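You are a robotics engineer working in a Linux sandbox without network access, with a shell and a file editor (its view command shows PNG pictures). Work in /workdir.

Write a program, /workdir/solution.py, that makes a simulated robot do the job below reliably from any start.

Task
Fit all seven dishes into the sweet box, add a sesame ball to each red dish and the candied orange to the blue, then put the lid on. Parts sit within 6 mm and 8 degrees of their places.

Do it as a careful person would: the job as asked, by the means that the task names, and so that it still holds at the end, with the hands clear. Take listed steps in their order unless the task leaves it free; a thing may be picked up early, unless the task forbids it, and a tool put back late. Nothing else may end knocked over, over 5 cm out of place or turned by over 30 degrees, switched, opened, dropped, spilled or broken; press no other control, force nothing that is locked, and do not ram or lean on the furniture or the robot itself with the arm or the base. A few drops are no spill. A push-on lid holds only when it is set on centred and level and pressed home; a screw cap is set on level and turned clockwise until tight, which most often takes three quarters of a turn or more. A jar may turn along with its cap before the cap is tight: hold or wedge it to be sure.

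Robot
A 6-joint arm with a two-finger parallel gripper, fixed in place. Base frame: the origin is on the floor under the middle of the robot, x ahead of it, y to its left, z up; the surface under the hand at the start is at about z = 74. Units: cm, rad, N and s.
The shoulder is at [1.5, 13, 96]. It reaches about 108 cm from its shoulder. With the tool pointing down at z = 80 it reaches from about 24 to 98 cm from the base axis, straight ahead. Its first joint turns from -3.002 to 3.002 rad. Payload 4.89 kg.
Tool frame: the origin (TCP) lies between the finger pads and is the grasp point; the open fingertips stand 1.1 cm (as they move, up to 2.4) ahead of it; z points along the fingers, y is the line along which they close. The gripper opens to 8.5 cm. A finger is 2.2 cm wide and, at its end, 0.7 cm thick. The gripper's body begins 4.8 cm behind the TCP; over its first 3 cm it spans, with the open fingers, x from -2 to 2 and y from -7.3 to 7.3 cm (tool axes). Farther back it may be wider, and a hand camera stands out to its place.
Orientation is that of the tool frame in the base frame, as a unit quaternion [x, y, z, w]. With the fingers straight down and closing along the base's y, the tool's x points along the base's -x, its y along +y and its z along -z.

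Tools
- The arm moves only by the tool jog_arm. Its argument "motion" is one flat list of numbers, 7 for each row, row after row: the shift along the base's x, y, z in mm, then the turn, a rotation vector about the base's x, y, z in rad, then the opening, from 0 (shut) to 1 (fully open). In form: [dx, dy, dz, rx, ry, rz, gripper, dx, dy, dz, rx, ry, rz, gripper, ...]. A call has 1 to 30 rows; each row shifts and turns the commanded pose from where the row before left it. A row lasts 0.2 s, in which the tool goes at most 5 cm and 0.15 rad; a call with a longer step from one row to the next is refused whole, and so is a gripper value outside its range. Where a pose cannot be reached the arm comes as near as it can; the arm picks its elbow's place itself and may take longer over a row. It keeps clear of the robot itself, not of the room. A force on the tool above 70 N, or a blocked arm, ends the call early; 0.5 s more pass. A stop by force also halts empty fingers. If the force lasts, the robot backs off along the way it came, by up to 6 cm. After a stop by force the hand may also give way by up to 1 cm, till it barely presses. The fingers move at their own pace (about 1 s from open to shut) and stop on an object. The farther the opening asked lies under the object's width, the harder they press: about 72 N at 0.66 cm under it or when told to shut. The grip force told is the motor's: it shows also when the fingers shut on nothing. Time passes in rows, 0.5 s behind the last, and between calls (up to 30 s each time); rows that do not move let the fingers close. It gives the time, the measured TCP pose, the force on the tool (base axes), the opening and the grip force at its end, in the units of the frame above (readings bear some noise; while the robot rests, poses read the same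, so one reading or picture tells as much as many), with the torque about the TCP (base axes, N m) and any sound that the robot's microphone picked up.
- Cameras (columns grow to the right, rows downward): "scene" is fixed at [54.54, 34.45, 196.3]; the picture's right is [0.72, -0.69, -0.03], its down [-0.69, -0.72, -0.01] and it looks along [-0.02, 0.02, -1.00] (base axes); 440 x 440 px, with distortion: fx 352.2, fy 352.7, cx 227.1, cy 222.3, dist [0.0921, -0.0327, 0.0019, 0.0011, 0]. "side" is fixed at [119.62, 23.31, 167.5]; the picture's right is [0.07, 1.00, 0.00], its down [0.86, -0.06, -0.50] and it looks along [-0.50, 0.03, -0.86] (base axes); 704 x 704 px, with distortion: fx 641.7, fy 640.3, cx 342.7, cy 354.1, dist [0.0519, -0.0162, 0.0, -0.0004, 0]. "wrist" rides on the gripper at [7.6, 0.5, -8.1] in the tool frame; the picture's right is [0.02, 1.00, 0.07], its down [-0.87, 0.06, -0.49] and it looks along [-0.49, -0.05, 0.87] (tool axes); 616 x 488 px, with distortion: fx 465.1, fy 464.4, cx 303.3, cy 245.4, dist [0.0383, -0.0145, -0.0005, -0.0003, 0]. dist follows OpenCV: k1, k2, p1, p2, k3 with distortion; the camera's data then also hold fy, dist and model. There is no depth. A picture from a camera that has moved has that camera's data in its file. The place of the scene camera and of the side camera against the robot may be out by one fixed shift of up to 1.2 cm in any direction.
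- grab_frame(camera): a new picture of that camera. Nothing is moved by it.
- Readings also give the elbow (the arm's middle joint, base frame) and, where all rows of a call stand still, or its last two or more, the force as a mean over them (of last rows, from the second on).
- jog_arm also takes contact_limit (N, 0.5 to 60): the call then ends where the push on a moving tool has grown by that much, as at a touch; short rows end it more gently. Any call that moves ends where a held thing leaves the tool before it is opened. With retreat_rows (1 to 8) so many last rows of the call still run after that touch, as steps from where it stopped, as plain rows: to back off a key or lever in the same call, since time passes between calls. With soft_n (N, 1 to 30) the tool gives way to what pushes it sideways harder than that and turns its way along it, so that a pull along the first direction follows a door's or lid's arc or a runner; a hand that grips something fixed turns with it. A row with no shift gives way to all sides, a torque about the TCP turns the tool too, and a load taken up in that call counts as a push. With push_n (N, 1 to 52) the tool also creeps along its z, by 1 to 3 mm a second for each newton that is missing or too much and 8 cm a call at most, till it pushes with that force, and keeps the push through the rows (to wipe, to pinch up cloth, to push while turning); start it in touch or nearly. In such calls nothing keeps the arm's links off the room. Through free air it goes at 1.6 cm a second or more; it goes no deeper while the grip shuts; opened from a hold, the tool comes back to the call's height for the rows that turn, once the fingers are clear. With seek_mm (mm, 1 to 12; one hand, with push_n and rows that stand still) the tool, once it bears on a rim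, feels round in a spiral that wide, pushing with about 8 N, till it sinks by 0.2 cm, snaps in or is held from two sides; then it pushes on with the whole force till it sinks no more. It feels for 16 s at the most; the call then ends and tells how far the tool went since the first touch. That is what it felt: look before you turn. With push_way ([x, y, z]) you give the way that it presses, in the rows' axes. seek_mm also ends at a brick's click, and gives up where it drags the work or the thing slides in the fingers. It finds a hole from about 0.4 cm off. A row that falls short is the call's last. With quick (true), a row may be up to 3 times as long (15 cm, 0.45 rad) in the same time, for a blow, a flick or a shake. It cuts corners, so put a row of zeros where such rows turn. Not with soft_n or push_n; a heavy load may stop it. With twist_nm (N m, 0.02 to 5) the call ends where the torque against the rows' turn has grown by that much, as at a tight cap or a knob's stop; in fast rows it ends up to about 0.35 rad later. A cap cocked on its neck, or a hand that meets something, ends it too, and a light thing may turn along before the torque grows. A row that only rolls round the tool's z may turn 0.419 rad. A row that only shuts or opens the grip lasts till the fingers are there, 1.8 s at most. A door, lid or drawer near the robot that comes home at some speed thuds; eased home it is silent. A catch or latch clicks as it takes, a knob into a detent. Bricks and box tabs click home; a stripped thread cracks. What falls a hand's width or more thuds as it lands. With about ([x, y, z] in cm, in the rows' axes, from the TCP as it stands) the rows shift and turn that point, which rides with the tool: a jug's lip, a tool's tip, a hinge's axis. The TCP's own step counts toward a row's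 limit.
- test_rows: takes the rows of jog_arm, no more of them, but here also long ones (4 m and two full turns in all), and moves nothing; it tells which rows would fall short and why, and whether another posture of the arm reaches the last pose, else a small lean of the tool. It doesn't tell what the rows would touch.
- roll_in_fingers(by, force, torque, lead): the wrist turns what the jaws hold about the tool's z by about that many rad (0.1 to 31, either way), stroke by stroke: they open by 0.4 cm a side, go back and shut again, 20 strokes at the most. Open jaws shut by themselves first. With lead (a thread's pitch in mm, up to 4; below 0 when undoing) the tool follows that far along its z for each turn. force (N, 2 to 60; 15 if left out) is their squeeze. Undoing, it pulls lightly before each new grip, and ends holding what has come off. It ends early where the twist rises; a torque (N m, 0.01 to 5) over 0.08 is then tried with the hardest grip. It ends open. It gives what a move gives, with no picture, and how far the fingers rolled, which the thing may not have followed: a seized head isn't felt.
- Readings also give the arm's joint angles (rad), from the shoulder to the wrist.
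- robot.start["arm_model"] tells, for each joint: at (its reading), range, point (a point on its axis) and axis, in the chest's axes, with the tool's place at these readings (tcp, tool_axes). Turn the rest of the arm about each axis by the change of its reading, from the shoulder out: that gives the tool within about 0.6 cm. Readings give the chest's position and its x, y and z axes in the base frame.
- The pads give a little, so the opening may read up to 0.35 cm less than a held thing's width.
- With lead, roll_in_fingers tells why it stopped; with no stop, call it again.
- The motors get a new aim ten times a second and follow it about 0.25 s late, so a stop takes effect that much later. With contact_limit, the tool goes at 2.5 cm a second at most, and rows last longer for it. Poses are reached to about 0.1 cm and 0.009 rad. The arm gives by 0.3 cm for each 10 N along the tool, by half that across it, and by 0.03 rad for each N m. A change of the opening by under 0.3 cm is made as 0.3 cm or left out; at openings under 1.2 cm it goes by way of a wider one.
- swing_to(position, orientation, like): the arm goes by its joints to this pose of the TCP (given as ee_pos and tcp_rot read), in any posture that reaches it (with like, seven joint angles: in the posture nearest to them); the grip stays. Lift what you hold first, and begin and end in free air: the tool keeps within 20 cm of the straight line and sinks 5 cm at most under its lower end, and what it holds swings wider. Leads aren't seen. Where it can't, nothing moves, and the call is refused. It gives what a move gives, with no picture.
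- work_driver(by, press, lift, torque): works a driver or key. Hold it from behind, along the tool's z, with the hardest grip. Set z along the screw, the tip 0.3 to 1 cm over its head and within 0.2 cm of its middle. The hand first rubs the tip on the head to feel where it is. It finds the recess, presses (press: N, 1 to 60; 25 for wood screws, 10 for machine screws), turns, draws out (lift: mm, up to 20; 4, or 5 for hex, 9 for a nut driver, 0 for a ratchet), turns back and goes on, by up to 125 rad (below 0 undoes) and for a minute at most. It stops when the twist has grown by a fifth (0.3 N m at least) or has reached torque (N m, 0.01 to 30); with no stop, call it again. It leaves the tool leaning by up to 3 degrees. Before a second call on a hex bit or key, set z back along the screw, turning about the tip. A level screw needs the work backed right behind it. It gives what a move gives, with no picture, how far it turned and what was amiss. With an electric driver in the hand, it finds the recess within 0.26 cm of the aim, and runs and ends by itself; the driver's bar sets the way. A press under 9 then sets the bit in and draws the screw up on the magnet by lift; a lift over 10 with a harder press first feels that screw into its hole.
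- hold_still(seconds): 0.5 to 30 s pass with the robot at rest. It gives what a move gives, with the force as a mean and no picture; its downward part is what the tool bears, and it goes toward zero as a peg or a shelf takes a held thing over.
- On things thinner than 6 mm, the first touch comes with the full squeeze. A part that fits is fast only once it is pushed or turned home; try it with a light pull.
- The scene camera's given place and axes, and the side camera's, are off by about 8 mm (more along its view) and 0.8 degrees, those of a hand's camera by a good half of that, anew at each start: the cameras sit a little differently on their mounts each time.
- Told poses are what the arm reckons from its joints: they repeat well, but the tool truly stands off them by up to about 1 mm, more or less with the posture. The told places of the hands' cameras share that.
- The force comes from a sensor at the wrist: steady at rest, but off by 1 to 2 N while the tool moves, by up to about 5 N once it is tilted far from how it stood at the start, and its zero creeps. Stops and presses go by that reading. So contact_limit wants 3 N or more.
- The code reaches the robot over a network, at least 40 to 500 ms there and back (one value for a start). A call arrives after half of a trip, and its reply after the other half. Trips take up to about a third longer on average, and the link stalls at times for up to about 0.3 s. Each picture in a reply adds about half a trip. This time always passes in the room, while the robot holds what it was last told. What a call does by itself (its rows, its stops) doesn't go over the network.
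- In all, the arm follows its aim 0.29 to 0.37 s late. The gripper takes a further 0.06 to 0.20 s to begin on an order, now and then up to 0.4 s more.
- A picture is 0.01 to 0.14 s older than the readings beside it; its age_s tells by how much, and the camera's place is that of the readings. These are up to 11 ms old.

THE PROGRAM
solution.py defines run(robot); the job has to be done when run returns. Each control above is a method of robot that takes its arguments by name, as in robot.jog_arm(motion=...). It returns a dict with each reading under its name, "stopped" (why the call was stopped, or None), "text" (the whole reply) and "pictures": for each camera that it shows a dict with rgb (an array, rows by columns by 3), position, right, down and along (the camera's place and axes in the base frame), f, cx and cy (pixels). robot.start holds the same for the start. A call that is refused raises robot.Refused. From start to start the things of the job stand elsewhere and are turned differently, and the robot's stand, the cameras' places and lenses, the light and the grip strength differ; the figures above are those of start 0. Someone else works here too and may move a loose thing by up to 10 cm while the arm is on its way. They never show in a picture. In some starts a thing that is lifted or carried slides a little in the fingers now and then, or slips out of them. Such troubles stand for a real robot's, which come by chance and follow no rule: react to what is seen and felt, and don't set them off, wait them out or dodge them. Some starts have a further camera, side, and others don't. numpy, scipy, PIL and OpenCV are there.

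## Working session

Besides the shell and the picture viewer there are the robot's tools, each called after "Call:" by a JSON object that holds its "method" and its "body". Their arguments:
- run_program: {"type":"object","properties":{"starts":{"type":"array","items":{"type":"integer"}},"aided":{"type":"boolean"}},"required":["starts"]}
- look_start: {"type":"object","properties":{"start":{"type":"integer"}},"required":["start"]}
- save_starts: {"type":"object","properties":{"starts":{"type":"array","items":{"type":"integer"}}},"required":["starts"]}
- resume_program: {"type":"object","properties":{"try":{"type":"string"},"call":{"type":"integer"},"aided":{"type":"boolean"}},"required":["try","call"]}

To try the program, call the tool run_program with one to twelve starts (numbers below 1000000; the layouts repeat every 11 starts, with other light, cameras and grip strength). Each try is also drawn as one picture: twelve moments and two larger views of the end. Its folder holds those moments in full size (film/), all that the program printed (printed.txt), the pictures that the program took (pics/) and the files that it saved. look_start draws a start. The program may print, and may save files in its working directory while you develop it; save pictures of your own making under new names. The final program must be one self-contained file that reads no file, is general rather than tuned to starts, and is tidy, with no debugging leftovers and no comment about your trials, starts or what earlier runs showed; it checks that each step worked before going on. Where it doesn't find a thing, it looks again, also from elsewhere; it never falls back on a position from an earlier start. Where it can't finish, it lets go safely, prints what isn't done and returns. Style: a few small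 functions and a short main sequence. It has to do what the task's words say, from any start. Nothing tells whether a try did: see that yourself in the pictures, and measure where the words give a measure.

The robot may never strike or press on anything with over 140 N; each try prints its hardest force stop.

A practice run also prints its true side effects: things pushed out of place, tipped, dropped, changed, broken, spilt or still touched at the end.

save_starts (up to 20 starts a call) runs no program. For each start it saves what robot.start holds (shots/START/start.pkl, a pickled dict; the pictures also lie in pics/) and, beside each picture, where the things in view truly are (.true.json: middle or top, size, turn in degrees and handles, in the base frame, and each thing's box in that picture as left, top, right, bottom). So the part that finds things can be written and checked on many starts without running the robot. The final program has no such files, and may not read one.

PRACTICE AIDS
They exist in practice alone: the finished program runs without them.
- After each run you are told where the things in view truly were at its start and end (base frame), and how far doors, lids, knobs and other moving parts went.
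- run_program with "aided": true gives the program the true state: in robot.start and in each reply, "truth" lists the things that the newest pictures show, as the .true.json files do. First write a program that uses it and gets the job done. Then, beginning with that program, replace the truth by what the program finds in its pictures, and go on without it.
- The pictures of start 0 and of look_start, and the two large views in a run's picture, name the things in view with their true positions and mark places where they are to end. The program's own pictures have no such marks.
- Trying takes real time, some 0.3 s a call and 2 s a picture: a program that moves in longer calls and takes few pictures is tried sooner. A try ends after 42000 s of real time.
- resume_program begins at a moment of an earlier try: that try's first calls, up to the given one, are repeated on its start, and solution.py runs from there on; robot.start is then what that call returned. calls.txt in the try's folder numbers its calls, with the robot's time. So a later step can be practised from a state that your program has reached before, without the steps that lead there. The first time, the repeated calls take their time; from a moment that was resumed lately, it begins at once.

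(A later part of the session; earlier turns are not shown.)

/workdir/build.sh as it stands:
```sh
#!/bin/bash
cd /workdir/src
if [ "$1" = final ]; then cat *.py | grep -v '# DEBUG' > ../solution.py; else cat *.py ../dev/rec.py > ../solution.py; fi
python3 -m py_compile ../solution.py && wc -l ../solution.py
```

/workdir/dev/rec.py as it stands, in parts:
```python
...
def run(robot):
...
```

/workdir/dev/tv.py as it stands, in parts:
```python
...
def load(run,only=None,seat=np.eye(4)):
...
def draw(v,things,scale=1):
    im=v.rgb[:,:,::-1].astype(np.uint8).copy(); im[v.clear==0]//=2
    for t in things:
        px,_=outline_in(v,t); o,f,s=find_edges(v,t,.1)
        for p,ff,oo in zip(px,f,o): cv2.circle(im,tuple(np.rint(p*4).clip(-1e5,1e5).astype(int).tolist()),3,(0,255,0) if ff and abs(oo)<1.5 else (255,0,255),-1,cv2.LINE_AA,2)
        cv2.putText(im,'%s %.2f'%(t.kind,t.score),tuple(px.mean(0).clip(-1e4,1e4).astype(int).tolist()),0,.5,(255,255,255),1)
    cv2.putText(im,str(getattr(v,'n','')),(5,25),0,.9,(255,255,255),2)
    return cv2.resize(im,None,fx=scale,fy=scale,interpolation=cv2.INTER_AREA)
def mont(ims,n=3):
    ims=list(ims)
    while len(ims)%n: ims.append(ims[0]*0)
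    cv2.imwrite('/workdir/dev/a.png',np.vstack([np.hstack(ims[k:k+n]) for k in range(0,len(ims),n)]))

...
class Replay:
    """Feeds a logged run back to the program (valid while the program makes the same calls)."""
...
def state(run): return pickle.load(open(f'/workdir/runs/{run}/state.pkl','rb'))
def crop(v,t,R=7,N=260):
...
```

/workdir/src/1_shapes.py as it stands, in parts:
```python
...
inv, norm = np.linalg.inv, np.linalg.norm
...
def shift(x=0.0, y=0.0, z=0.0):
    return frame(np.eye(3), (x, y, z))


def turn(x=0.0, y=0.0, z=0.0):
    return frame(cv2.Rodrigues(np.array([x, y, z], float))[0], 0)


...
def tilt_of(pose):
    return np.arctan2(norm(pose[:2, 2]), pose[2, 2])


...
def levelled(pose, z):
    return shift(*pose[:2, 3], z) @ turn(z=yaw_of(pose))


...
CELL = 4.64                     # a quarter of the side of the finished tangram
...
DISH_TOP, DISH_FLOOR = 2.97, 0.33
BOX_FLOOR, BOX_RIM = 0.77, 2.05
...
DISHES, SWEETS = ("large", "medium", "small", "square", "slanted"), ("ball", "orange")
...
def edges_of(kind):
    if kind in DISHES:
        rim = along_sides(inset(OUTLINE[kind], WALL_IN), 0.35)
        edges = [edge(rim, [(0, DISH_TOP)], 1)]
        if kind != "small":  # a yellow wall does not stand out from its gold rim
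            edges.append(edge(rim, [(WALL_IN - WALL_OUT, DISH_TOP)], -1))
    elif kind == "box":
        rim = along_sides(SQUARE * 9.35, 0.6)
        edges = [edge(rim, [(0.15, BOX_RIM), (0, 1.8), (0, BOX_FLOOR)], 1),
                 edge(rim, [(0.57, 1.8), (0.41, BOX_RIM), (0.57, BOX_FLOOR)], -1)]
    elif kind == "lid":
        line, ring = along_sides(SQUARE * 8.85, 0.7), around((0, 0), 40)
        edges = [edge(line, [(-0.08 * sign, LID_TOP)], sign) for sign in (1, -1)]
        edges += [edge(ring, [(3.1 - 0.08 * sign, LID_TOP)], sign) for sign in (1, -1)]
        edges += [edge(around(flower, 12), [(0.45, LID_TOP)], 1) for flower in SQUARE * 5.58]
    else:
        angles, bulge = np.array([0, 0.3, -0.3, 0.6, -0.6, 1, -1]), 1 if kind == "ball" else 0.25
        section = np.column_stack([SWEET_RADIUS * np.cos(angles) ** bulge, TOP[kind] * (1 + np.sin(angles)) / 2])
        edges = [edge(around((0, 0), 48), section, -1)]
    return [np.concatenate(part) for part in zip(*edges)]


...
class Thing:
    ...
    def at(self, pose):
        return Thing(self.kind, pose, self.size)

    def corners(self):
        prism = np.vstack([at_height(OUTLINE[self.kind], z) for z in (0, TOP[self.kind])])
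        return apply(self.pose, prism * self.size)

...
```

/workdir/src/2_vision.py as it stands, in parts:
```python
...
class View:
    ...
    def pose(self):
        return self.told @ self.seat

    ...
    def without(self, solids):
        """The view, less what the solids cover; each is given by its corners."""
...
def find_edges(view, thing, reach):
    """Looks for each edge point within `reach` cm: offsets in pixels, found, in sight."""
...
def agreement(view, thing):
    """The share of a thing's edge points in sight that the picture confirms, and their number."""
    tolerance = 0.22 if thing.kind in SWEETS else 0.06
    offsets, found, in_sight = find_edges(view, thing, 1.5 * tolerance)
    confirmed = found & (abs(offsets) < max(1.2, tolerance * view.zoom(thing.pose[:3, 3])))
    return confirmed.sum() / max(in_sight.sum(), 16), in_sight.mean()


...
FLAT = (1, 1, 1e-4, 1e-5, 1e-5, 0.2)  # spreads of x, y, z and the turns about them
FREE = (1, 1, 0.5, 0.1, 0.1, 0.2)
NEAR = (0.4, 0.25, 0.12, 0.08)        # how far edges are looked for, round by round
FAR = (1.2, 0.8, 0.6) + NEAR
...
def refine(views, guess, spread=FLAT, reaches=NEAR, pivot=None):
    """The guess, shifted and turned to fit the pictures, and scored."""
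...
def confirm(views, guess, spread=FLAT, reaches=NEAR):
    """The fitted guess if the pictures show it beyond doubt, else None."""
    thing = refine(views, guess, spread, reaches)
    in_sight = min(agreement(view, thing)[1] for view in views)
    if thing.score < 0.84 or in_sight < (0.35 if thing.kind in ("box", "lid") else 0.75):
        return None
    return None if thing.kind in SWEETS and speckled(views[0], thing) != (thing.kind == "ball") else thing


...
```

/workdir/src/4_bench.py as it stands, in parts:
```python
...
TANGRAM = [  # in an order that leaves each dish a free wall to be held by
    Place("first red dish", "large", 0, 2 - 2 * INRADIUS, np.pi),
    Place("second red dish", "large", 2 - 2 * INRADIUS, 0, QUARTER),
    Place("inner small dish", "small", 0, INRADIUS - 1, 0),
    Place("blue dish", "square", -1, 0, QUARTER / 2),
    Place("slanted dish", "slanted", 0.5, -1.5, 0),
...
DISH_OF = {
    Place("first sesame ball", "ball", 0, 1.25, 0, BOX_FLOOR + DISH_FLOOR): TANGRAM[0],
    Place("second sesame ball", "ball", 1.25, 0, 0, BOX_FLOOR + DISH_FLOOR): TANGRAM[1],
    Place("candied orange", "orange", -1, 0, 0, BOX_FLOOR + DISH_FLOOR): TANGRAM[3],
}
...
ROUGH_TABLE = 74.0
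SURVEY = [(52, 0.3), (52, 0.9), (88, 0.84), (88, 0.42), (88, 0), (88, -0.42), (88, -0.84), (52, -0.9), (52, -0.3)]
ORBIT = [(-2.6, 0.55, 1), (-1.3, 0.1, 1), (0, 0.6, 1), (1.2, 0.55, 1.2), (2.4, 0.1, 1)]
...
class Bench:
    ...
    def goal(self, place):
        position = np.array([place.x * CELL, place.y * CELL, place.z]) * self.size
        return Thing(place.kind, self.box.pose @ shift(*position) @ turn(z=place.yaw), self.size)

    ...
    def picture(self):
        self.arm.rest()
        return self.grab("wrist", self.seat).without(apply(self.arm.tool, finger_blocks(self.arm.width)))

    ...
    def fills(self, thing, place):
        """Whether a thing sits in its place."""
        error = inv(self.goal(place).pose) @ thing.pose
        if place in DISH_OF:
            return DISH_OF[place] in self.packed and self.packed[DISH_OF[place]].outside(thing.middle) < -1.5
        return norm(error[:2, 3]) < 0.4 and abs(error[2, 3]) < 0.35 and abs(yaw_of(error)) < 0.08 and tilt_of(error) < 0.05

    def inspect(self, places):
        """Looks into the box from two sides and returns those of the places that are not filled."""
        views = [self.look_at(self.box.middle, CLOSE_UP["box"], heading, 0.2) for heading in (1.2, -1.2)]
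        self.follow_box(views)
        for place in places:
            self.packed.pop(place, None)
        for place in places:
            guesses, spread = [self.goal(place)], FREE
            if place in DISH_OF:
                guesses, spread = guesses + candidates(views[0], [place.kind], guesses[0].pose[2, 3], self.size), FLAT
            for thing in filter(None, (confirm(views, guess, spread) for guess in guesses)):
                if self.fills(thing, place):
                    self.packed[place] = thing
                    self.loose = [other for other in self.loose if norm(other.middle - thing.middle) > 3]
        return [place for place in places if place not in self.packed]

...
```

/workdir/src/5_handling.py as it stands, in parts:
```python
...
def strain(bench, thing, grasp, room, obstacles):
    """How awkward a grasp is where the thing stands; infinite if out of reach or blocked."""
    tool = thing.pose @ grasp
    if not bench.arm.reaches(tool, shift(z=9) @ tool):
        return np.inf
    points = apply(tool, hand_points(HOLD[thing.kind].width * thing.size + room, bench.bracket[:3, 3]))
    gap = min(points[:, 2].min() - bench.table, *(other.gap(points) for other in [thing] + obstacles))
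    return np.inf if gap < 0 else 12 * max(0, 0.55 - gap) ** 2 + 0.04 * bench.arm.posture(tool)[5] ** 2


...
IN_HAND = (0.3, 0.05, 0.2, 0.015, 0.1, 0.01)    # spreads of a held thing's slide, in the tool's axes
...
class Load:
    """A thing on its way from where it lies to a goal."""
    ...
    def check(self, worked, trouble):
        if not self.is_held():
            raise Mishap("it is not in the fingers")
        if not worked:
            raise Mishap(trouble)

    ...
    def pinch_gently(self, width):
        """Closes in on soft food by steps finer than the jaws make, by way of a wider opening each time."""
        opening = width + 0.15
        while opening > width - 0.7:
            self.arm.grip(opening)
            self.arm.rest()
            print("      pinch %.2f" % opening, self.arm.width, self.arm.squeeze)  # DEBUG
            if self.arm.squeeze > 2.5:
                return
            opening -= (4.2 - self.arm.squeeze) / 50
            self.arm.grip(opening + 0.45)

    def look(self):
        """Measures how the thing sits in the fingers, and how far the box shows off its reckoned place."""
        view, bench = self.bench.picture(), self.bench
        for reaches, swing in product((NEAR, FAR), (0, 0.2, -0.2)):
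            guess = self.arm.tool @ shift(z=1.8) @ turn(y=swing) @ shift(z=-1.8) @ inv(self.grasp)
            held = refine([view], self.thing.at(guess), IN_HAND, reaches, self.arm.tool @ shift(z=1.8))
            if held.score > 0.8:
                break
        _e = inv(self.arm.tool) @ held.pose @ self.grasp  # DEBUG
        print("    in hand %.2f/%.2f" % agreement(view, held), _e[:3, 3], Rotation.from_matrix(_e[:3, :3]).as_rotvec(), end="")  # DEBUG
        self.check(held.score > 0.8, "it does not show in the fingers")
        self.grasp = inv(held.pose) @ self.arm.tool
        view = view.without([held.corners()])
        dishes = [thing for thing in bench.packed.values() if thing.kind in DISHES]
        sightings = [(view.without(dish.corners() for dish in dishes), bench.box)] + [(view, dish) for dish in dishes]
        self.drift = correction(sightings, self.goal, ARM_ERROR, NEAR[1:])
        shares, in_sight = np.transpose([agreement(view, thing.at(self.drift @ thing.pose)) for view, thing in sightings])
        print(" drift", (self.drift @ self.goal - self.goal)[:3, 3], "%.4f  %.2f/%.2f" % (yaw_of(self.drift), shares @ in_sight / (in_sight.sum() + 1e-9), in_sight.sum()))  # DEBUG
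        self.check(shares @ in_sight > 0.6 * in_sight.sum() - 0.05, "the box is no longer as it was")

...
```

View /workdir/dev/a.png

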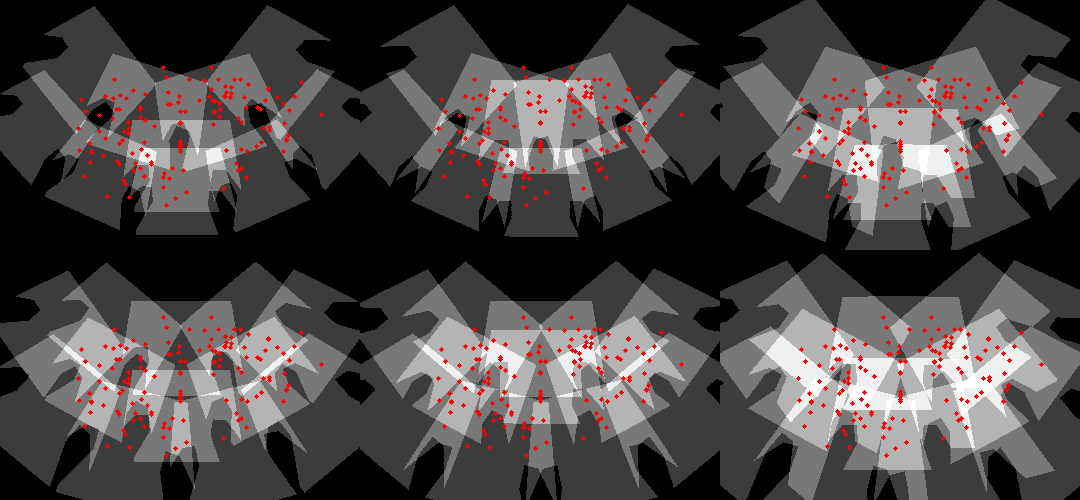

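```bash
cd /workdir/src; cat > ../dev/ed.py <<'E'
def sub(f,*pairs):
    f='/workdir/src/'+f; s=open(f).read()
    for a,b in zip(pairs[::2],pairs[1::2]):
        assert s.count(a)==1,(s.count(a),a)
        s=s.replace(a,b)
    open(f,'w').write(s)
def between(f,a,b,new):
    f='/workdir/src/'+f; s=open(f).read(); i=s.index(a); j=s.index(b,i+1) if b else len(s)
    open(f,'w').write(s[:i]+new+s[j:])
E
cd ../dev; python3 - <<'E'
from ed import *
between('4_bench.py','SURVEY =','ORBIT =','''SURVEY = [(42, 0), (45, 0.65), (68, 0.95), (68, 0.5), (95, 0.7), (96, 0.33),  # radius, angle from the box
          (96, 0), (96, -0.33), (95, -0.7), (68, -0.5), (68, -0.95), (45, -0.65)]
''')
sub('2_vision.py','else 0.75)','else 0.6)')
sub('4_bench.py','''0, 1.25, 0, BOX_FLOOR + DISH_FLOOR): TANGRAM[0]''','''0, -0.08, 0, DISH_FLOOR): TANGRAM[0]''',
'''1.25, 0, 0, BOX_FLOOR + DISH_FLOOR): TANGRAM[1]''','''0, -0.08, 0, DISH_FLOOR): TANGRAM[1]''',
'''-1, 0, 0, BOX_FLOOR + DISH_FLOOR): TANGRAM[3]''','''0, 0, 0, DISH_FLOOR): TANGRAM[3]''',
'''        position = np.array([place.x * CELL, place.y * CELL, place.z]) * self.size
        return Thing(place.kind, self.box.pose @ shift''','''        base = self.box.pose
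        if place in DISH_OF:
            base = levelled(self.packed[DISH_OF[place]].pose, self.table + BOX_FLOOR * self.size)
        position = np.array([place.x * CELL, place.y * CELL, place.z]) * self.size
        return Thing(place.kind, base @ shift''',
'''DISH_OF[place] in self.packed and self.packed[DISH''','''self.packed[DISH''',
'''            guesses, spread = [self.goal(place)], FREE
''','''            if place in DISH_OF and DISH_OF[place] not in self.packed:
                continue
            guesses, spread = [self.goal(place)], FREE
''')
between('5_handling.py','    def look(self)','        dishes = [thing','''    def measure_slide(self, view):
        """Measures how the thing sits in the fingers by now."""
        pinch = self.arm.tool @ shift(z=1.8)
        for reaches, swing in product((NEAR, FAR), (0, 0.2, -0.2)):
            held = refine([view], self.thing.at(pinch @ turn(y=swing) @ inv(pinch) @ self.pose), IN_HAND, reaches, pinch)
            if held.score > 0.8:
                break
        _e = inv(self.arm.tool) @ held.pose @ self.grasp  # DEBUG
        print("    in hand %.2f/%.2f" % agreement(view, held), _e[:3, 3], Rotation.from_matrix(_e[:3, :3]).as_rotvec(), end="")  # DEBUG
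        self.check(held.score > 0.8, "it does not show in the fingers")
        self.grasp = inv(held.pose) @ self.arm.tool

    def look(self):
        """Measures the thing in the fingers against the box below it."""
        view, bench = self.bench.picture(), self.bench
        if self.thing.kind not in SWEETS:
            self.measure_slide(view)
        view = view.without([self.thing.at(self.pose).corners()])
''')
sub('5_handling.py','opening = width + 0.15','opening = width + 0.05','(4.2 - self.arm.squeeze) / 50','(4.2 - self.arm.squeeze) / 45','if gap < 0 else','if gap < -0.05 else')
sub('1_shapes.py','''np.array([0, 0.3, -0.3, 0.6, -0.6, 1, -1]), 1 if kind == "ball" else 0.25''','''np.array([0, 0.3, -0.3, 0.6, -0.6, 1, -1]), 1 if kind == "ball" else 0.05''')
E
cat > t11.py <<'E'
from tv import *
st=state('011_start100'); log,V=load('011_start100',only=set(range(572,612)),seat=st['seat']); s=st['size']; z=st['box'][2,3]
t=Thing('orange',shift(26.2,63.6,z),s); ims=[]
for v in V:
    if v.n<590 and agreement(v,t)[1]>.9: f=refine([v],t); print(v.n,f.pose[:3,3],find_edges(v,f,.3)[0].mean()); ims.append(crop(v,f,3))
mont(ims,len(ims))
E
python3 t11.py; ../build.sh
```

```text
578 [26.175 63.543 74.839] 0.46297548682927986
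581 [26.187 63.534 74.839] 0.4842045883533199
584 [26.197 63.537 74.839] 1.7341178187565003
1092 ../solution.py
```

Call:
{"method": "run_program", "body": {"starts": [101,106,111]}}

```text
start 101: the program ran to its end; ended at 1081 s after 581 calls; force stops 0; side effects: none; picture: runs/012_start101/film.png
truly, at the start (base frame, cm): large dish middle [84.3, 43.3, 75.9], turned 53.0 degrees; large dish middle [90.4, 11.2, 75.9], turned -146.0 degrees; medium dish middle [71.2, 21.5, 75.9], turned 105.0 degrees; small dish middle [25.9, 75.5, 75.9], turned -44.0 degrees; small dish middle [25.1, 49.9, 75.9], turned -26.0 degrees; square dish middle [43.3, 31.0, 75.9], turned -51.0 degrees; slanted dish middle [60.4, 20.1, 75.9], turned -18.0 degrees; sesame ball middle [66.6, 2.6, 76.1], turned -90.0 degrees; sesame ball middle [32.7, 60.6, 76.1], turned 106.0 degrees; candied orange middle [11.4, 62.6, 75.2], turned 133.0 degrees; box lid middle [52.5, 82.6, 78.0], turned 123.0 degrees
truly, at the end (base frame, cm): large dish middle [56.5, 47.2, 76.7], turned -98.0 degrees; large dish middle [62.2, 51.8, 76.7], turned 171.0 degrees; medium dish middle [67.7, 38.3, 76.7], turned -143.0 degrees; small dish middle [63.9, 46.3, 76.7], turned 82.0 degrees; small dish middle [55.5, 39.6, 76.7], turned -8.0 degrees; square dish middle [60.7, 41.6, 76.7], turned -53.0 degrees; slanted dish middle [69.2, 47.9, 76.7], turned 82.0 degrees; sesame ball middle [62.6, 52.9, 77.3], turned 38.0 degrees; sesame ball middle [55.4, 47.5, 77.3], turned 54.0 degrees; candied orange middle [11.4, 62.6, 75.2], turned 133.0 degrees; box lid middle [52.5, 82.6, 78.0], turned 123.0 degrees; sweet box middle [61.4, 46.7, 75.4], turned -8.0 degrees
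003  0.006] 0.0010  0.90/0.75
    in hand 1.00/0.42 [-0.003  0.019  0.066] [ 0.006 -0.004  0.001] drift [-0.004  0.008 -0.005] 0.0002  0.97/1.02
    down -0.10 [-0.1, -0.2, 0.4]
    placed [-0.121 -0.132 -0.106] -0.005 0.002 box [61.391 46.689] 5
#250 outer small dish at [24.999 49.673 74.184] tilt 0.00 to [55.313 39.549 75.014]
    hover 0.95 [ 0.022 -0.04   0.   ]
    grip 0.36 21.3 0.33
    in hand 0.95/0.39 [ 0.143 -0.029  0.01 ] [-0.001 -0.006 -0.003] drift [ 0.086 -0.011  0.019] 0.0003  0.92/1.34
    in hand 1.00/0.39 [-0.014 -0.002 -0.001] [ 0.     0.009 -0.   ] drift [ 0.106 -0.039  0.004] 0.0001  0.94/0.48
  #267 touch [55.55, 37.59, 79.38] 0.36
    down 0.12 [-0.3, -0.1, 0.2]
    placed [ 0.107 -0.093 -0.038] -0.009 0.021 box [61.417 46.668] 4
#284 medium dish at [71.628 21.558 74.184] tilt 0.00 to [67.412 38.659 75.014]
    hover 1.00 [-0.009 -0.043  0.005]
    grip 0.36 22.4 0.33
    in hand 1.00/0.39 [0.023 0.002 0.172] [ 0.012 -0.008 -0.005] drift [-0.017  0.055  0.003] -0.0005  0.61/0.42
    in hand 1.00/0.39 [-0.04  -0.001 -0.005] [ 0.002  0.006 -0.001] drift [-0.004  0.1    0.002] -0.0005  0.69/0.15
    down -0.17 [0.7, -0.8, 1.9]
    placed [-0.073  0.062 -0.091] -0.006 0.005 box [61.416 46.672] 3
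#318 first sesame ball at [32.768 60.585 74.184] tilt 0.00 to [55.279 47.618 75.37 ]
    hover 0.85 [ 0.071 -0.008 -0.001]
      pinch 4.23 4.24 0.0
      pinch 4.14 4.16 0.5
      pinch 4.06 4.12 1.4
      pinch 3.99 4.12 2.1
      pinch 3.95 4.12 2.2
      pinch 3.90 4.12 4.3
    grip 4.12 4.9 4.18
 drift [ 0.052 -0.015  0.011] -0.0000  0.98/2.54
 drift [ 0.051 -0.015  0.025] -0.0003  0.88/1.27
    placed [-0.146 -0.074  0.   ] 1.718 0.000 box [61.426 46.688] 3
#440 blue dish at [60.641 41.787 75.04 ] tilt 0.00 to [60.712 41.737 75.014]
    hover 1.00 [ 0.026 -0.008 -0.002]
    grip 0.72 25.9 0.33
blue dish: the fingers did not close on it as they should
    placed [-0.105 -0.026 -0.207] -0.002 0.010 box [61.378 46.667] 2
#462 second sesame ball at [66.654  2.657 74.184] tilt 0.00 to [62.411 52.965 75.37 ]
    hover 0.98 [ 0.017 -0.089  0.005]
      pinch 4.23 4.24 0.1
      pinch 4.14 4.12 0.1
      pinch 4.05 4.12 0.6
      pinch 3.97 4.12 1.8
      pinch 3.92 4.08 3.1
    grip 4.08 2.8 4.18
 drift [-0.029 -0.03   0.057] 0.0002  0.97/2.98
 drift [0.016 0.001 0.023] 0.0027  0.91/2.50
    placed [-0.203 -0.137  0.   ] -2.771 0.000 box [61.429 46.679] 2
Stopped, as no square part is to be seen. Not done: blue dish, candied orange, lid.
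cpu 118

start 106: the program ran to its end; ended at 946 s after 571 calls; force stops 0; side effects: none; picture: runs/012_start106/film.png
truly, at the start (base frame, cm): large dish middle [108.0, 13.7, 75.6], turned 170.0 degrees; large dish middle [109.3, -15.9, 75.6], turned 134.0 degrees; medium dish middle [91.0, -5.2, 75.6], turned -79.0 degrees; small dish middle [82.7, -14.7, 75.6], turned -39.0 degrees; small dish middle [59.2, 31.7, 75.6], turned -11.0 degrees; square dish middle [69.5, 65.9, 75.6], turned -121.0 degrees; slanted dish middle [67.4, -7.5, 75.6], turned 116.0 degrees; sesame ball middle [59.9, 13.9, 75.8], turned -175.0 degrees; sesame ball middle [56.0, 63.6, 75.8], turned -146.0 degrees; candied orange middle [46.4, 32.3, 74.9], turned 118.0 degrees; box lid middle [80.4, 44.1, 77.7], turned -168.0 degrees
truly, at the end (base frame, cm): large dish middle [76.0, 19.9, 76.4], turned -159.0 degrees; large dish middle [82.4, 16.7, 76.4], turned 111.0 degrees; medium dish middle [73.3, 5.3, 76.4], turned 155.0 degrees; small dish middle [78.7, 12.4, 76.4], turned 21.0 degrees; small dish middle [68.7, 16.8, 76.4], turned -69.0 degrees; square dish middle [73.0, 13.2, 76.4], turned -114.0 degrees; slanted dish middle [82.6, 8.9, 76.4], turned -159.0 degrees; sesame ball middle [75.6, 21.1, 77.0], turned 73.0 degrees; sesame ball middle [83.5, 16.9, 77.0], turned -170.0 degrees; candied orange middle [73.1, 13.0, 76.1], turned 95.0 degrees; box lid middle [77.7, 14.8, 78.5], turned -159.0 degrees; sweet box middle [77.7, 14.9, 75.1], turned -69.0 degrees
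.008  0.001] [-0.001 -0.006 -0.001] drift [ 0.09  -0.039  0.004] -0.0004  0.92/0.53
  #344 touch [66.91, 15.91, 79.26] 0.35
    down 0.18 [-0.7, 0.4, 1.1]
    placed [ 0.087  0.068 -0.054] -0.003 0.027 box [77.658 14.955] 4
#361 medium dish at [90.62  -5.264 73.979] tilt 0.00 to [73.525  5.786 74.814]
    hover 0.96 [0.013 0.008 0.003]
    grip 0.35 77.8 0.33
    in hand 1.00/0.39 [ 0.063 -0.006 -0.011] [ 0.     0.012 -0.001] drift [0.04  0.08  0.019] -0.0000  0.91/3.10
    in hand 1.00/0.39 [ 0.025 -0.013  0.009] [-0.001 -0.004 -0.   ] drift [0.046 0.049 0.027] -0.0009  0.86/1.38
  #379 touch [70.77, 5.41, 79.08] 0.35
    down 0.03 [-0.9, 1.1, 0.8]
    placed [ 0.079  0.079 -0.107] -0.011 0.010 box [77.633 14.942] 3
#400 first sesame ball at [59.912 13.926 73.979] tilt 0.00 to [75.574 21.023 75.171]
    hover 0.98 [0.057 0.047 0.002]
      pinch 4.25 4.33 0.2
      pinch 4.17 4.21 0.0
      pinch 4.07 4.13 0.1
      pinch 3.98 4.06 0.9
      pinch 3.91 3.98 2.0
      pinch 3.86 3.94 3.4
    grip 3.94 2.6 4.20
 drift [ 0.06  -0.048  0.064] -0.0019  0.81/3.16
 drift [ 0.069 -0.058  0.07 ] -0.0027  0.75/2.95
    placed [-0.079 -0.086  0.   ] 2.996 0.000 box [77.636 14.96 ] 2
#466 second sesame ball at [56.004 63.61  73.979] tilt 0.00 to [83.493 17.17  75.171]
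    hover 0.94 [0.022 0.038 0.   ]
      pinch 4.25 4.29 0.0
      pinch 4.16 4.17 0.0
      pinch 4.07 4.13 0.5
      pinch 3.99 4.1 2.6
    grip 4.1 2.9 4.20
 drift [-0.043 -0.029  0.079] -0.0000  0.96/3.35
 drift [-0.055 -0.052  0.077] 0.0006  0.85/2.79
    placed [-0.199 -0.01   0.   ] -1.933 0.000 box [77.623 14.951] 1
#507 candied orange at [46.394 32.341 73.979] tilt 0.00 to [73.028 13.267 75.171]
    hover 1.00 [ 0.012  0.029 -0.005]
      pinch 4.09 4.13 0.0
      pinch 4.00 4.06 1.0
      pinch 3.93 4.02 2.4
      pinch 3.89 3.98 4.0
    grip 3.98 4.4 4.04
 drift [ 0.051 -0.024  0.049] -0.0004  0.96/3.96
 drift [ 0.081 -0.034  0.034] -0.0015  0.83/3.32
    placed [-0.154 -0.158  0.   ] -0.940 0.000 box [77.634 14.952] 0
#547 lid at [80.383 44.132 73.979] tilt 0.00 to [77.634 14.952 74.814]
    hover 0.92 [ 0.029 -0.002  0.016]
    grip 2.96 82.6 2.98
    in hand 0.81/0.32 [-0.019 -0.017  0.037] [-0.003  0.001 -0.003] drift [ 0. -0.  0.] 0.0000  0.00/0.00
    in hand 0.81/0.32 [ 0.014  0.016 -0.01 ] [ 0.001 -0.001 -0.003] drift [ 0. -0.  0.] 0.0000  0.00/0.00
    down 0.08 [-2.8, 0.9, 6.8]
    placed [-0.025 -0.099 -0.088] -0.002 0.001 box [77.634 14.952] 0
The box is packed and closed.
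cpu 37

start 111: the program ran to its end; ended at 1140 s after 614 calls; force stops 0; side effects: none; picture: runs/012_start111/film.png
truly, at the start (base frame, cm): large dish middle [79.5, 36.1, 76.4], turned 163.0 degrees; large dish middle [93.6, 9.3, 76.4], turned -152.0 degrees; medium dish middle [38.2, 13.7, 76.4], turned -45.0 degrees; small dish middle [60.9, 15.8, 76.4], turned 157.0 degrees; small dish middle [23.4, 32.6, 76.4], turned 132.0 degrees; square dish middle [68.8, 7.0, 76.4], turned -80.0 degrees; slanted dish middle [57.2, -2.5, 76.4], turned -63.0 degrees; sesame ball middle [17.0, 72.4, 76.6], turned -77.0 degrees; sesame ball middle [36.6, 42.9, 76.6], turned 48.0 degrees; candied orange middle [26.1, 63.2, 75.8], turned -166.0 degrees; box lid middle [47.5, 69.2, 78.4], turned -111.0 degrees
truly, at the end (base frame, cm): large dish middle [54.9, 36.1, 77.1], turned 125.0 degrees; large dish middle [48.1, 37.2, 77.1], turned -145.0 degrees; medium dish middle [49.2, 24.0, 77.1], turned 171.0 degrees; small dish middle [52.3, 31.4, 77.1], turned 36.0 degrees; small dish middle [42.5, 32.9, 77.1], turned -54.0 degrees; square dish middle [47.2, 30.7, 77.1], turned -100.0 degrees; slanted dish middle [56.5, 29.1, 77.1], turned 36.0 degrees; sesame ball middle [47.6, 37.9, 77.7], turned 169.0 degrees; sesame ball middle [55.7, 36.7, 77.7], turned 26.0 degrees; candied orange middle [47.3, 30.7, 76.9], turned 170.0 degrees; box lid middle [50.9, 33.3, 79.1], turned -145.0 degrees; sweet box middle [51.0, 33.4, 75.9], turned -55.0 degrees
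] 0.0015  0.84/3.65
    placed [0.033 0.077 0.   ] -1.954 0.000 box [50.866 33.332] 1
#448 candied orange at [26.062 63.214 74.863] tilt 0.00 to [47.156 30.634 75.968]
    hover 1.00 [ 0.02   0.082 -0.003]
      pinch 3.80 3.83 0.0
      pinch 3.71 3.73 0.0
      pinch 3.61 3.65 0.2
      pinch 3.52 3.65 2.3
      pinch 3.48 3.59 2.8
    grip 3.59 3.3 3.75
 drift [0.016 0.043 0.06 ] -0.0007  0.98/3.89
 drift [0.009 0.049 0.052] -0.0008  0.88/3.31
    placed [ 0.06  -0.038 -0.   ] -1.166 0.000 box [50.849 33.336] 0
#491 lid at [47.451 69.25  74.863] tilt 0.00 to [50.849 33.336 75.637]
    hover 0.97 [-0.023  0.033  0.023]
    grip 2.73 40.7 2.76
    in hand 0.92/0.40 [0.02  0.034 0.205] [-0.002 -0.001 -0.   ] drift [0. 0. 0.] 0.0000  0.00/0.00
    in hand 0.92/0.40 [-0.005 -0.003 -0.007] [ 0.001 -0.     0.   ] drift [0. 0. 0.] 0.0000  0.00/0.00
    down 0.08 [0.7, 0.4, -2.0]
#522 lid at [50.906 33.252 75.551] tilt 0.00 to [50.649 34.413 75.637]
    hover 0.75 [0.046 0.021 0.043]
    grip 2.73 40.7 2.76
    in hand 0.90/0.41 [0.145 0.025 0.191] [0.003 0.009 0.001] drift [ 0. -0.  0.] -0.0000  0.00/0.00
    in hand 0.90/0.41 [-0.009  0.004  0.001] [-0.    -0.001  0.   ] drift [ 0. -0.  0.] -0.0000  0.00/0.00
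  #536 touch [50.92, 34.33, 85.8] 2.73
    down 2.15 [0.9, -0.3, -2.9]
  #540 touch [51.04, 34.44, 84.99] 2.73
    down 1.41 [0.9, -0.3, -3.2]
  #544 touch [51.06, 34.59, 85.0] 2.73
    down 1.42 [0.5, -0.3, -3.2]
  #548 touch [50.79, 34.71, 84.99] 2.73
    down 1.41 [0.6, -0.1, -3.0]
  #552 touch [50.46, 34.54, 84.64] 2.73
    down 1.04 [-1.4, -1.7, -1.4]
  #556 touch [50.47, 34.48, 84.58] 2.73
    down 1.02 [-1.6, -1.6, -2.2]
  #560 touch [50.54, 34.14, 84.41] 2.73
    down 0.81 [-1.9, -2.4, -3.2]
  #564 touch [50.83, 34.15, 84.64] 2.73
    down 1.06 [-0.6, -0.3, -3.0]
  #568 touch [50.96, 34.15, 84.67] 2.73
    down 1.07 [-1.7, -1.4, -2.4]
  #572 touch [33.26, 63.09, 83.4] 2.73
    down 0.60 [0.1, 0.1, -3.0]
lid: it does not go down over the box
#589 lid at [33.177 63.045 74.863] tilt 0.00 to [50.888 33.383 75.637]
    hover 0.93 [-0.006  0.029  0.049]
    grip 2.75 40.9 2.76
    in hand 0.89/0.43 [-0.017  0.001  0.004] [-0.004 -0.005 -0.004] drift [0. 0. 0.] 0.0000  0.00/0.00
    in hand 0.89/0.43 [ 0.014  0.002 -0.019] [-0.002  0.002 -0.   ] drift [0. 0. 0.] 0.0000  0.00/0.00
  #604 touch [50.86, 33.34, 83.51] 2.75
    down 0.11 [0.7, -0.8, -0.8]
    placed [-0.049  0.026 -0.055] 0.000 0.001 box [50.888 33.383] 0
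The box is packed and closed.
cpu 35
```

```bash
cd /workdir/dev; cat > t12.py <<'E'
from tv import *
import tv,io,contextlib
run_=sys.argv[1]; ims=[]; rec=[]
_c=tv.confirm
def confirm2(views,guess,spread=FLAT,reaches=NEAR):
    r=_c(views,guess,spread,reaches)
    if sys._getframe(2).f_code.co_name=='inspect' and (guess.score==0):
        t=refine(views,guess,spread,reaches); a=[agreement(v,t) for v in views]
        if min(x[0] for x in a)>.5: rec.append((len(tv._REC.log),t,views,a,r is not None,tilt_of(t.pose),t.pose[2,3]-guess.pose[2,3]))
    return r
tv.confirm=confirm2
for run_ in sys.argv[1:]:
    tv._REC=Replay(run_); n=len(rec)
    try:
        with contextlib.redirect_stdout(io.StringIO()): run(tv._REC)
    except Done: pass
    print(run_,len(tv._REC.log))
    for n,t,views,a,ok,tl,dz in rec[n:]:
        if (t.score<.9 or tl>.04) and t.score>.72: print(' ',n,t.kind,np.array(a).ravel().round(2),ok,'%.3f %.2f'%(tl,dz)); ims+=[crop(v,t,6,240) for v in views]
mont(ims[:24],6)
E
python3 t12.py 012_start101 012_start106 012_start111; grep -v '^ ' ../runs/012_start1{06,11}/printed.txt | cut -d: -f2- | cut -c1-110
```

```text
012_start101 582
  278 square [1. 1. 1. 1.] True 0.043 -0.07
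  358 square [1.  1.  0.9 1. ] True 0.095 -0.07
  456 square [0.91 1.   0.88 1.  ] True 0.010 -0.21
  500 square [0.91 1.   0.77 1.  ] False 0.081 -0.13
012_start106 572
  205 large [0.89 1.   0.93 1.  ] True 0.001 -0.08
  205 large [0.9  1.   0.88 1.  ] True 0.001 -0.08
  239 large [0.87 1.   0.94 1.  ] True 0.002 -0.10
  239 large [0.91 1.   0.89 1.  ] True 0.005 -0.10
  274 large [0.87 1.   0.94 1.  ] True 0.006 -0.10
  274 large [0.89 1.   0.9  1.  ] True 0.004 -0.12
  312 large [0.87 1.   0.93 1.  ] True 0.006 -0.09
  312 large [0.9  1.   0.89 1.  ] True 0.008 -0.10
  312 slanted [0.99 1.   0.89 1.  ] True 0.007 -0.13
  355 large [0.88 1.   0.95 1.  ] True 0.012 -0.03
  355 large [0.88 1.   0.9  1.  ] True 0.015 -0.07
  390 large [0.87 1.   0.92 1.  ] True 0.007 -0.08
  390 large [0.93 1.   0.88 1.  ] True 0.008 -0.13
  441 large [0.88 1.   0.95 1.  ] True 0.007 -0.12
  501 large [0.88 1.   0.93 1.  ] True 0.006 -0.07
  501 large [0.89 1.   0.88 1.  ] True 0.012 -0.11
  541 large [0.9  1.   0.92 1.  ] True 0.008 -0.05
  541 large [0.89 1.   0.88 1.  ] True 0.009 -0.09
012_start111 615
table 73.98 size 1.084 ['small', 'small', 'large', 'large', 'medium', 'lid', 'square', 'ball', 'small', 'ball'
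#78 first red dish at [109.75  -15.39   73.979] tilt 0.60 to [75.55  20.459 74.814]
first red dish: it is no longer where it was
#95 first red dish at [102.72  -17.223  73.979] tilt 0.30 to [75.557 20.464 74.814]
first red dish: it does not go down into its place
#143 first red dish at [108.054  14.404  73.979] tilt 0.60 to [75.548 20.453 74.814]
#177 second red dish at [ 99.935 -15.211  73.979] tilt 0.15 to [83.14  17.053 74.814]
#211 inner small dish at [ 82.512 -14.892  73.979] tilt 0.00 to [78.668 12.187 74.814]
#245 blue dish at [69.499 65.927 73.979] tilt 0.00 to [72.931 13.163 74.814]
#284 slanted dish at [67.43  -7.507 73.979] tilt 0.00 to [82.655  8.796 74.814]
#327 outer small dish at [59.134 31.515 73.979] tilt 0.00 to [68.389 16.833 74.814]
#361 medium dish at [90.62  -5.264 73.979] tilt 0.00 to [73.525  5.786 74.814]
#400 first sesame ball at [59.912 13.926 73.979] tilt 0.00 to [75.574 21.023 75.171]
#466 second sesame ball at [56.004 63.61  73.979] tilt 0.00 to [83.493 17.17  75.171]
#507 candied orange at [46.394 32.341 73.979] tilt 0.00 to [73.028 13.267 75.171]
#547 lid at [80.383 44.132 73.979] tilt 0.00 to [77.634 14.952 74.814]
The box is packed and closed.
cpu 37
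table 74.86 size 1.005 ['medium', 'slanted', 'square', 'small', 'large', 'large', 'lid', 'ball', 'ball', 'oran
#78 first red dish at [93.311  9.916 74.863] tilt 0.00 to [47.699 37.801 75.637]
#113 second red dish at [79.681 36.753 74.863] tilt 0.00 to [55.303 36.514 75.637]
#147 inner small dish at [60.992 16.038 74.863] tilt 0.00 to [52.425 31.127 75.637]
#183 blue dish at [68.807  7.039 74.863] tilt 0.00 to [47.065 30.645 75.637]
#217 slanted dish at [57.225 -2.487 74.863] tilt 0.00 to [56.803 28.992 75.637]
slanted dish: the box is no longer as it was
#252 slanted dish at [57.216 -2.497 74.863] tilt 0.00 to [56.768 28.977 75.637]
#287 outer small dish at [23.58  32.795 74.863] tilt 0.00 to [42.113 32.88  75.637]
#322 medium dish at [37.925 13.45  74.863] tilt 0.00 to [49.286 24.155 75.637]
#357 first sesame ball at [16.951 72.461 74.863] tilt 0.00 to [47.462 38.046 75.968]
#405 second sesame ball at [36.612 42.911 74.863] tilt 0.00 to [55.698 36.664 75.968]
#448 candied orange at [26.062 63.214 74.863] tilt 0.00 to [47.156 30.634 75.968]
#491 lid at [47.451 69.25  74.863] tilt 0.00 to [50.849 33.336 75.637]
#522 lid at [50.906 33.252 75.551] tilt 0.00 to [50.649 34.413 75.637]
lid: it does not go down over the box
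#589 lid at [33.177 63.045 74.863] tilt 0.00 to [50.888 33.383 75.637]
The box is packed and closed.
cpu 35
```

View /workdir/dev/a.png

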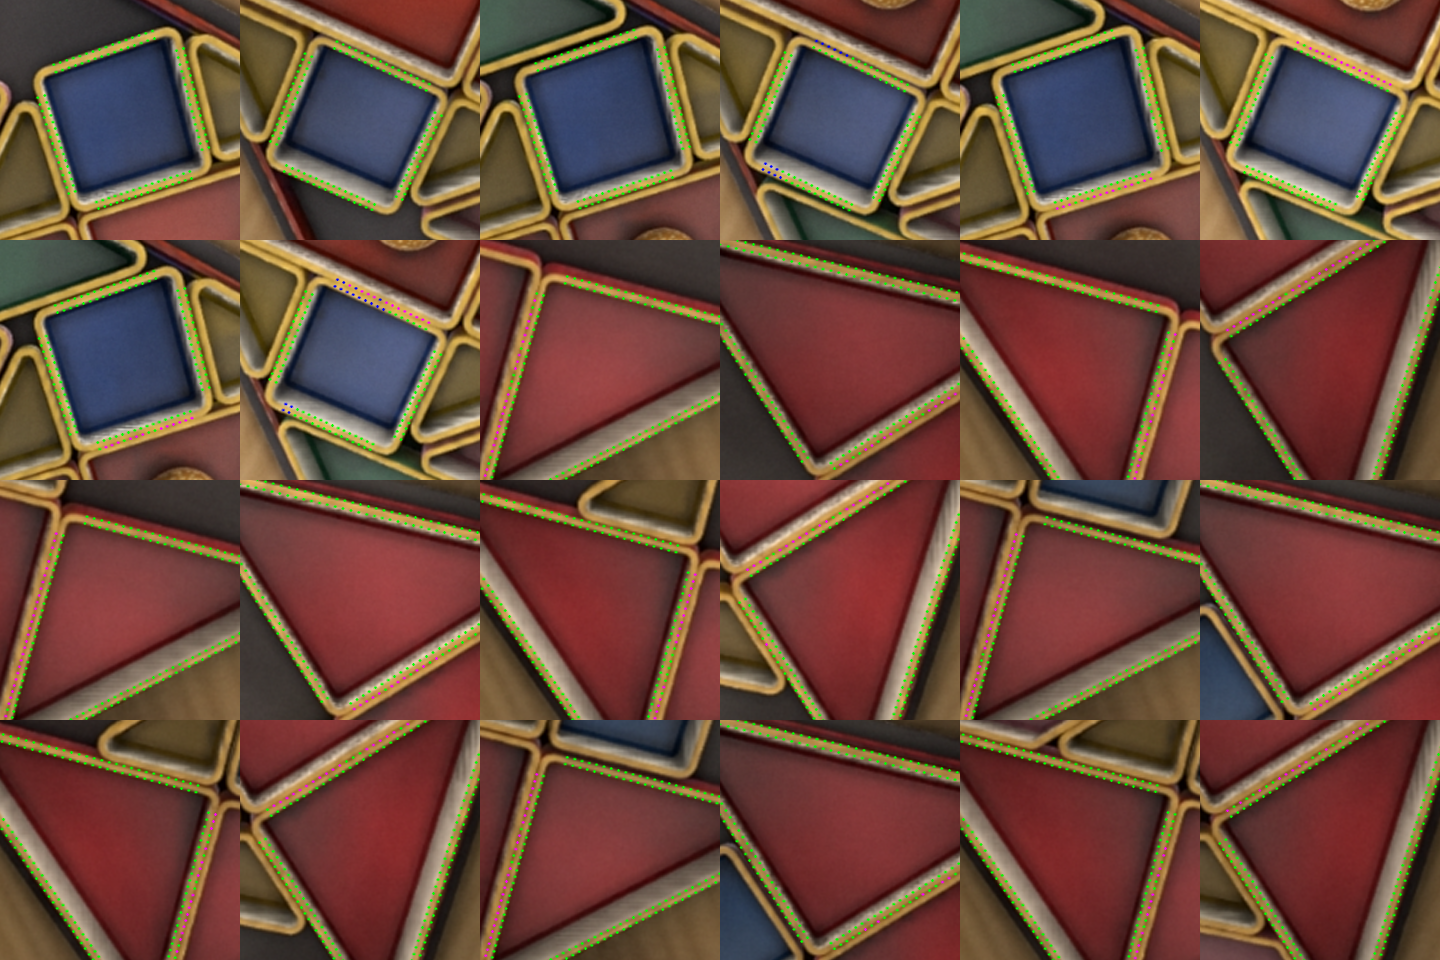

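```bash
cd /workdir/runs; sed -n '/^#95 /,/^#177/p' 012_start106/printed.txt | cut -c1-150;  sed -n '/^#217 /,/^#252/p' 012_start111/printed.txt | cut -c1-150
```

```text
#95 first red dish at [102.72  -17.223  73.979] tilt 0.30 to [75.557 20.464 74.814]
    hover 1.00 [ 0.033 -0.005  0.011]
    grip 0.35 77.9 0.33
    in hand 0.96/0.20 [-0.014  0.023 -0.114] [ 0.013 -0.072 -0.011] drift [-0.011 -0.021 -0.003] -0.0001  0.89/0.35
    in hand 0.96/0.20 [-0.029  0.005 -0.059] [ 0.003 -0.028 -0.003] drift [0.085 0.034 0.012] 0.0011  1.00/0.10
  #111 touch [78.68, 17.35, 80.32] 0.35
    down 1.21 [-0.9, 0.5, -0.1]
    in hand 0.98/0.19 [ 0.015  0.    -0.007] [ 0.    -0.009 -0.   ] drift [0.057 0.022 0.008] 0.0006  1.00/0.08
  #117 touch [78.57, 17.47, 80.42] 0.35
    down 1.28 [-0.5, 0.8, 0.5]
    in hand 0.96/0.20 [ 0.026 -0.002  0.016] [-0.001  0.001  0.001] drift [0.065 0.026 0.009] 0.0008  1.00/0.08
  #123 touch [78.57, 17.5, 80.4] 0.35
    down 1.29 [-0.9, 0.5, 0.4]
  #125 ['out of reach, approached as far as the arm can: row 25 (row 25: joint 3 at its end (1 is at the shoulder); sho'] [100.12, -17.97, 87.33] 0.35
  #128 ['out of reach, approached as far as the arm can: row 5 (row 5: joint 3 at its end (1 is at the shoulder); short'] [99.94, -17.95, 89.29] 1.4
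first red dish: it does not go down into its place
#143 first red dish at [108.054  14.404  73.979] tilt 0.60 to [75.548 20.453 74.814]
    hover 1.00 [-0.073 -0.012 -0.001]
    grip 0.35 77.9 0.33
    in hand 0.94/0.35 [ 0.118  0.018 -0.068] [-0.     0.018  0.003] drift [-0.012 -0.005 -0.002] -0.0003  0.44/0.03
    in hand 0.96/0.36 [ 0.016 -0.008 -0.002] [-0.005  0.002 -0.001] drift [ 0.024 -0.063 -0.001] 0.0006  0.44/0.03
  #160 touch [72.64, 23.45, 79.36] 0.35
    down 0.01 [0.5, 0.4, 0.3]
    placed [-0.32  -0.014 -0.09 ] -0.002 0.002 box [77.631 14.966] 9
#177 second red dish at [ 99.935 -15.211  73.979] tilt 0.15 to [83.14  17.053 74.814]
#217 slanted dish at [57.225 -2.487 74.863] tilt 0.00 to [56.803 28.992 75.637]
    hover 1.00 [ 0.043 -0.013  0.003]
    grip 0.35 36.3 0.31
    in hand 0.98/0.41 [-0.063  0.054 -0.191] [ 0.008  0.    -0.001] drift [-0.083  0.006  0.001] 0.0003  0.59/0.67
    in hand 1.00/0.41 [0.003 0.021 0.031] [ 0.005 -0.005  0.001] drift [-0.091 -0.008  0.001] -0.0001  0.52/0.80
  #235 touch [55.32, -3.35, 78.83] 0.35
    down 0.02 [0.6, -0.4, 0.3]
slanted dish: the box is no longer as it was
#252 slanted dish at [57.216 -2.497 74.863] tilt 0.00 to [56.768 28.977 75.637]
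```

```bash
cd /workdir/dev; cat > t13.py <<'E'
# collects every Load.look of the given runs into looks.pkl (view, nominal grasp, bench state)
from tv import *
import tv,io,contextlib,copy as cp
L=[]; I=[]
_l=Load.look
def look(self):
    b=self.bench; _p=b.picture; box={}
    def pic(): box['v']=_p(); return box['v']
    b.picture=pic
    if not hasattr(self,'g0'): self.g0=self.grasp
    try: _l(self)
    finally:
        del b.picture; v=box['v']; v.n=len(tv._REC.log); v=cp.copy(v); v.rgb=v.rgb.astype(np.uint8); v.lens={k:x for k,x in v.lens.items() if k!='rgb'}
        L.append(dict(run=run_,v=v,kind=self.thing.kind,tool=self.arm.tool,g0=self.g0,g=self.grasp,drift=self.drift,goal=self.goal,box=b.box,packed=dict(b.packed)))
Load.look=look
for run_ in sys.argv[1:]:
    tv._REC=Replay(run_)
    try:
        with contextlib.redirect_stdout(io.StringIO()): run(tv._REC)
    except Done: pass
pickle.dump(L,open('looks.pkl','wb')); print(len(L))
E
python3 t13.py 012_start101 012_start106 012_start111; cat > t14.py <<'E'
from tv import *
L=pickle.load(open('looks.pkl','rb')); ims=[]
for l in L:
    n=l['v'].n; r=l['run'][-3:]
    if (r=='106' and (100<n<112 or 145<n<160 or n>555)) or (r=='111' and 225<n<235):
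        ims.append(draw(l['v'],[Thing(l['kind'],l['tool']@inv(l['g']),l['box'].size)]+[t.at(l['drift']@t.pose) for t in [l['box']]+list(l['packed'].values()) if l['kind']!='lid'],.8))
mont(ims[:6])
E
python3 t14.py
```

```text
72
```

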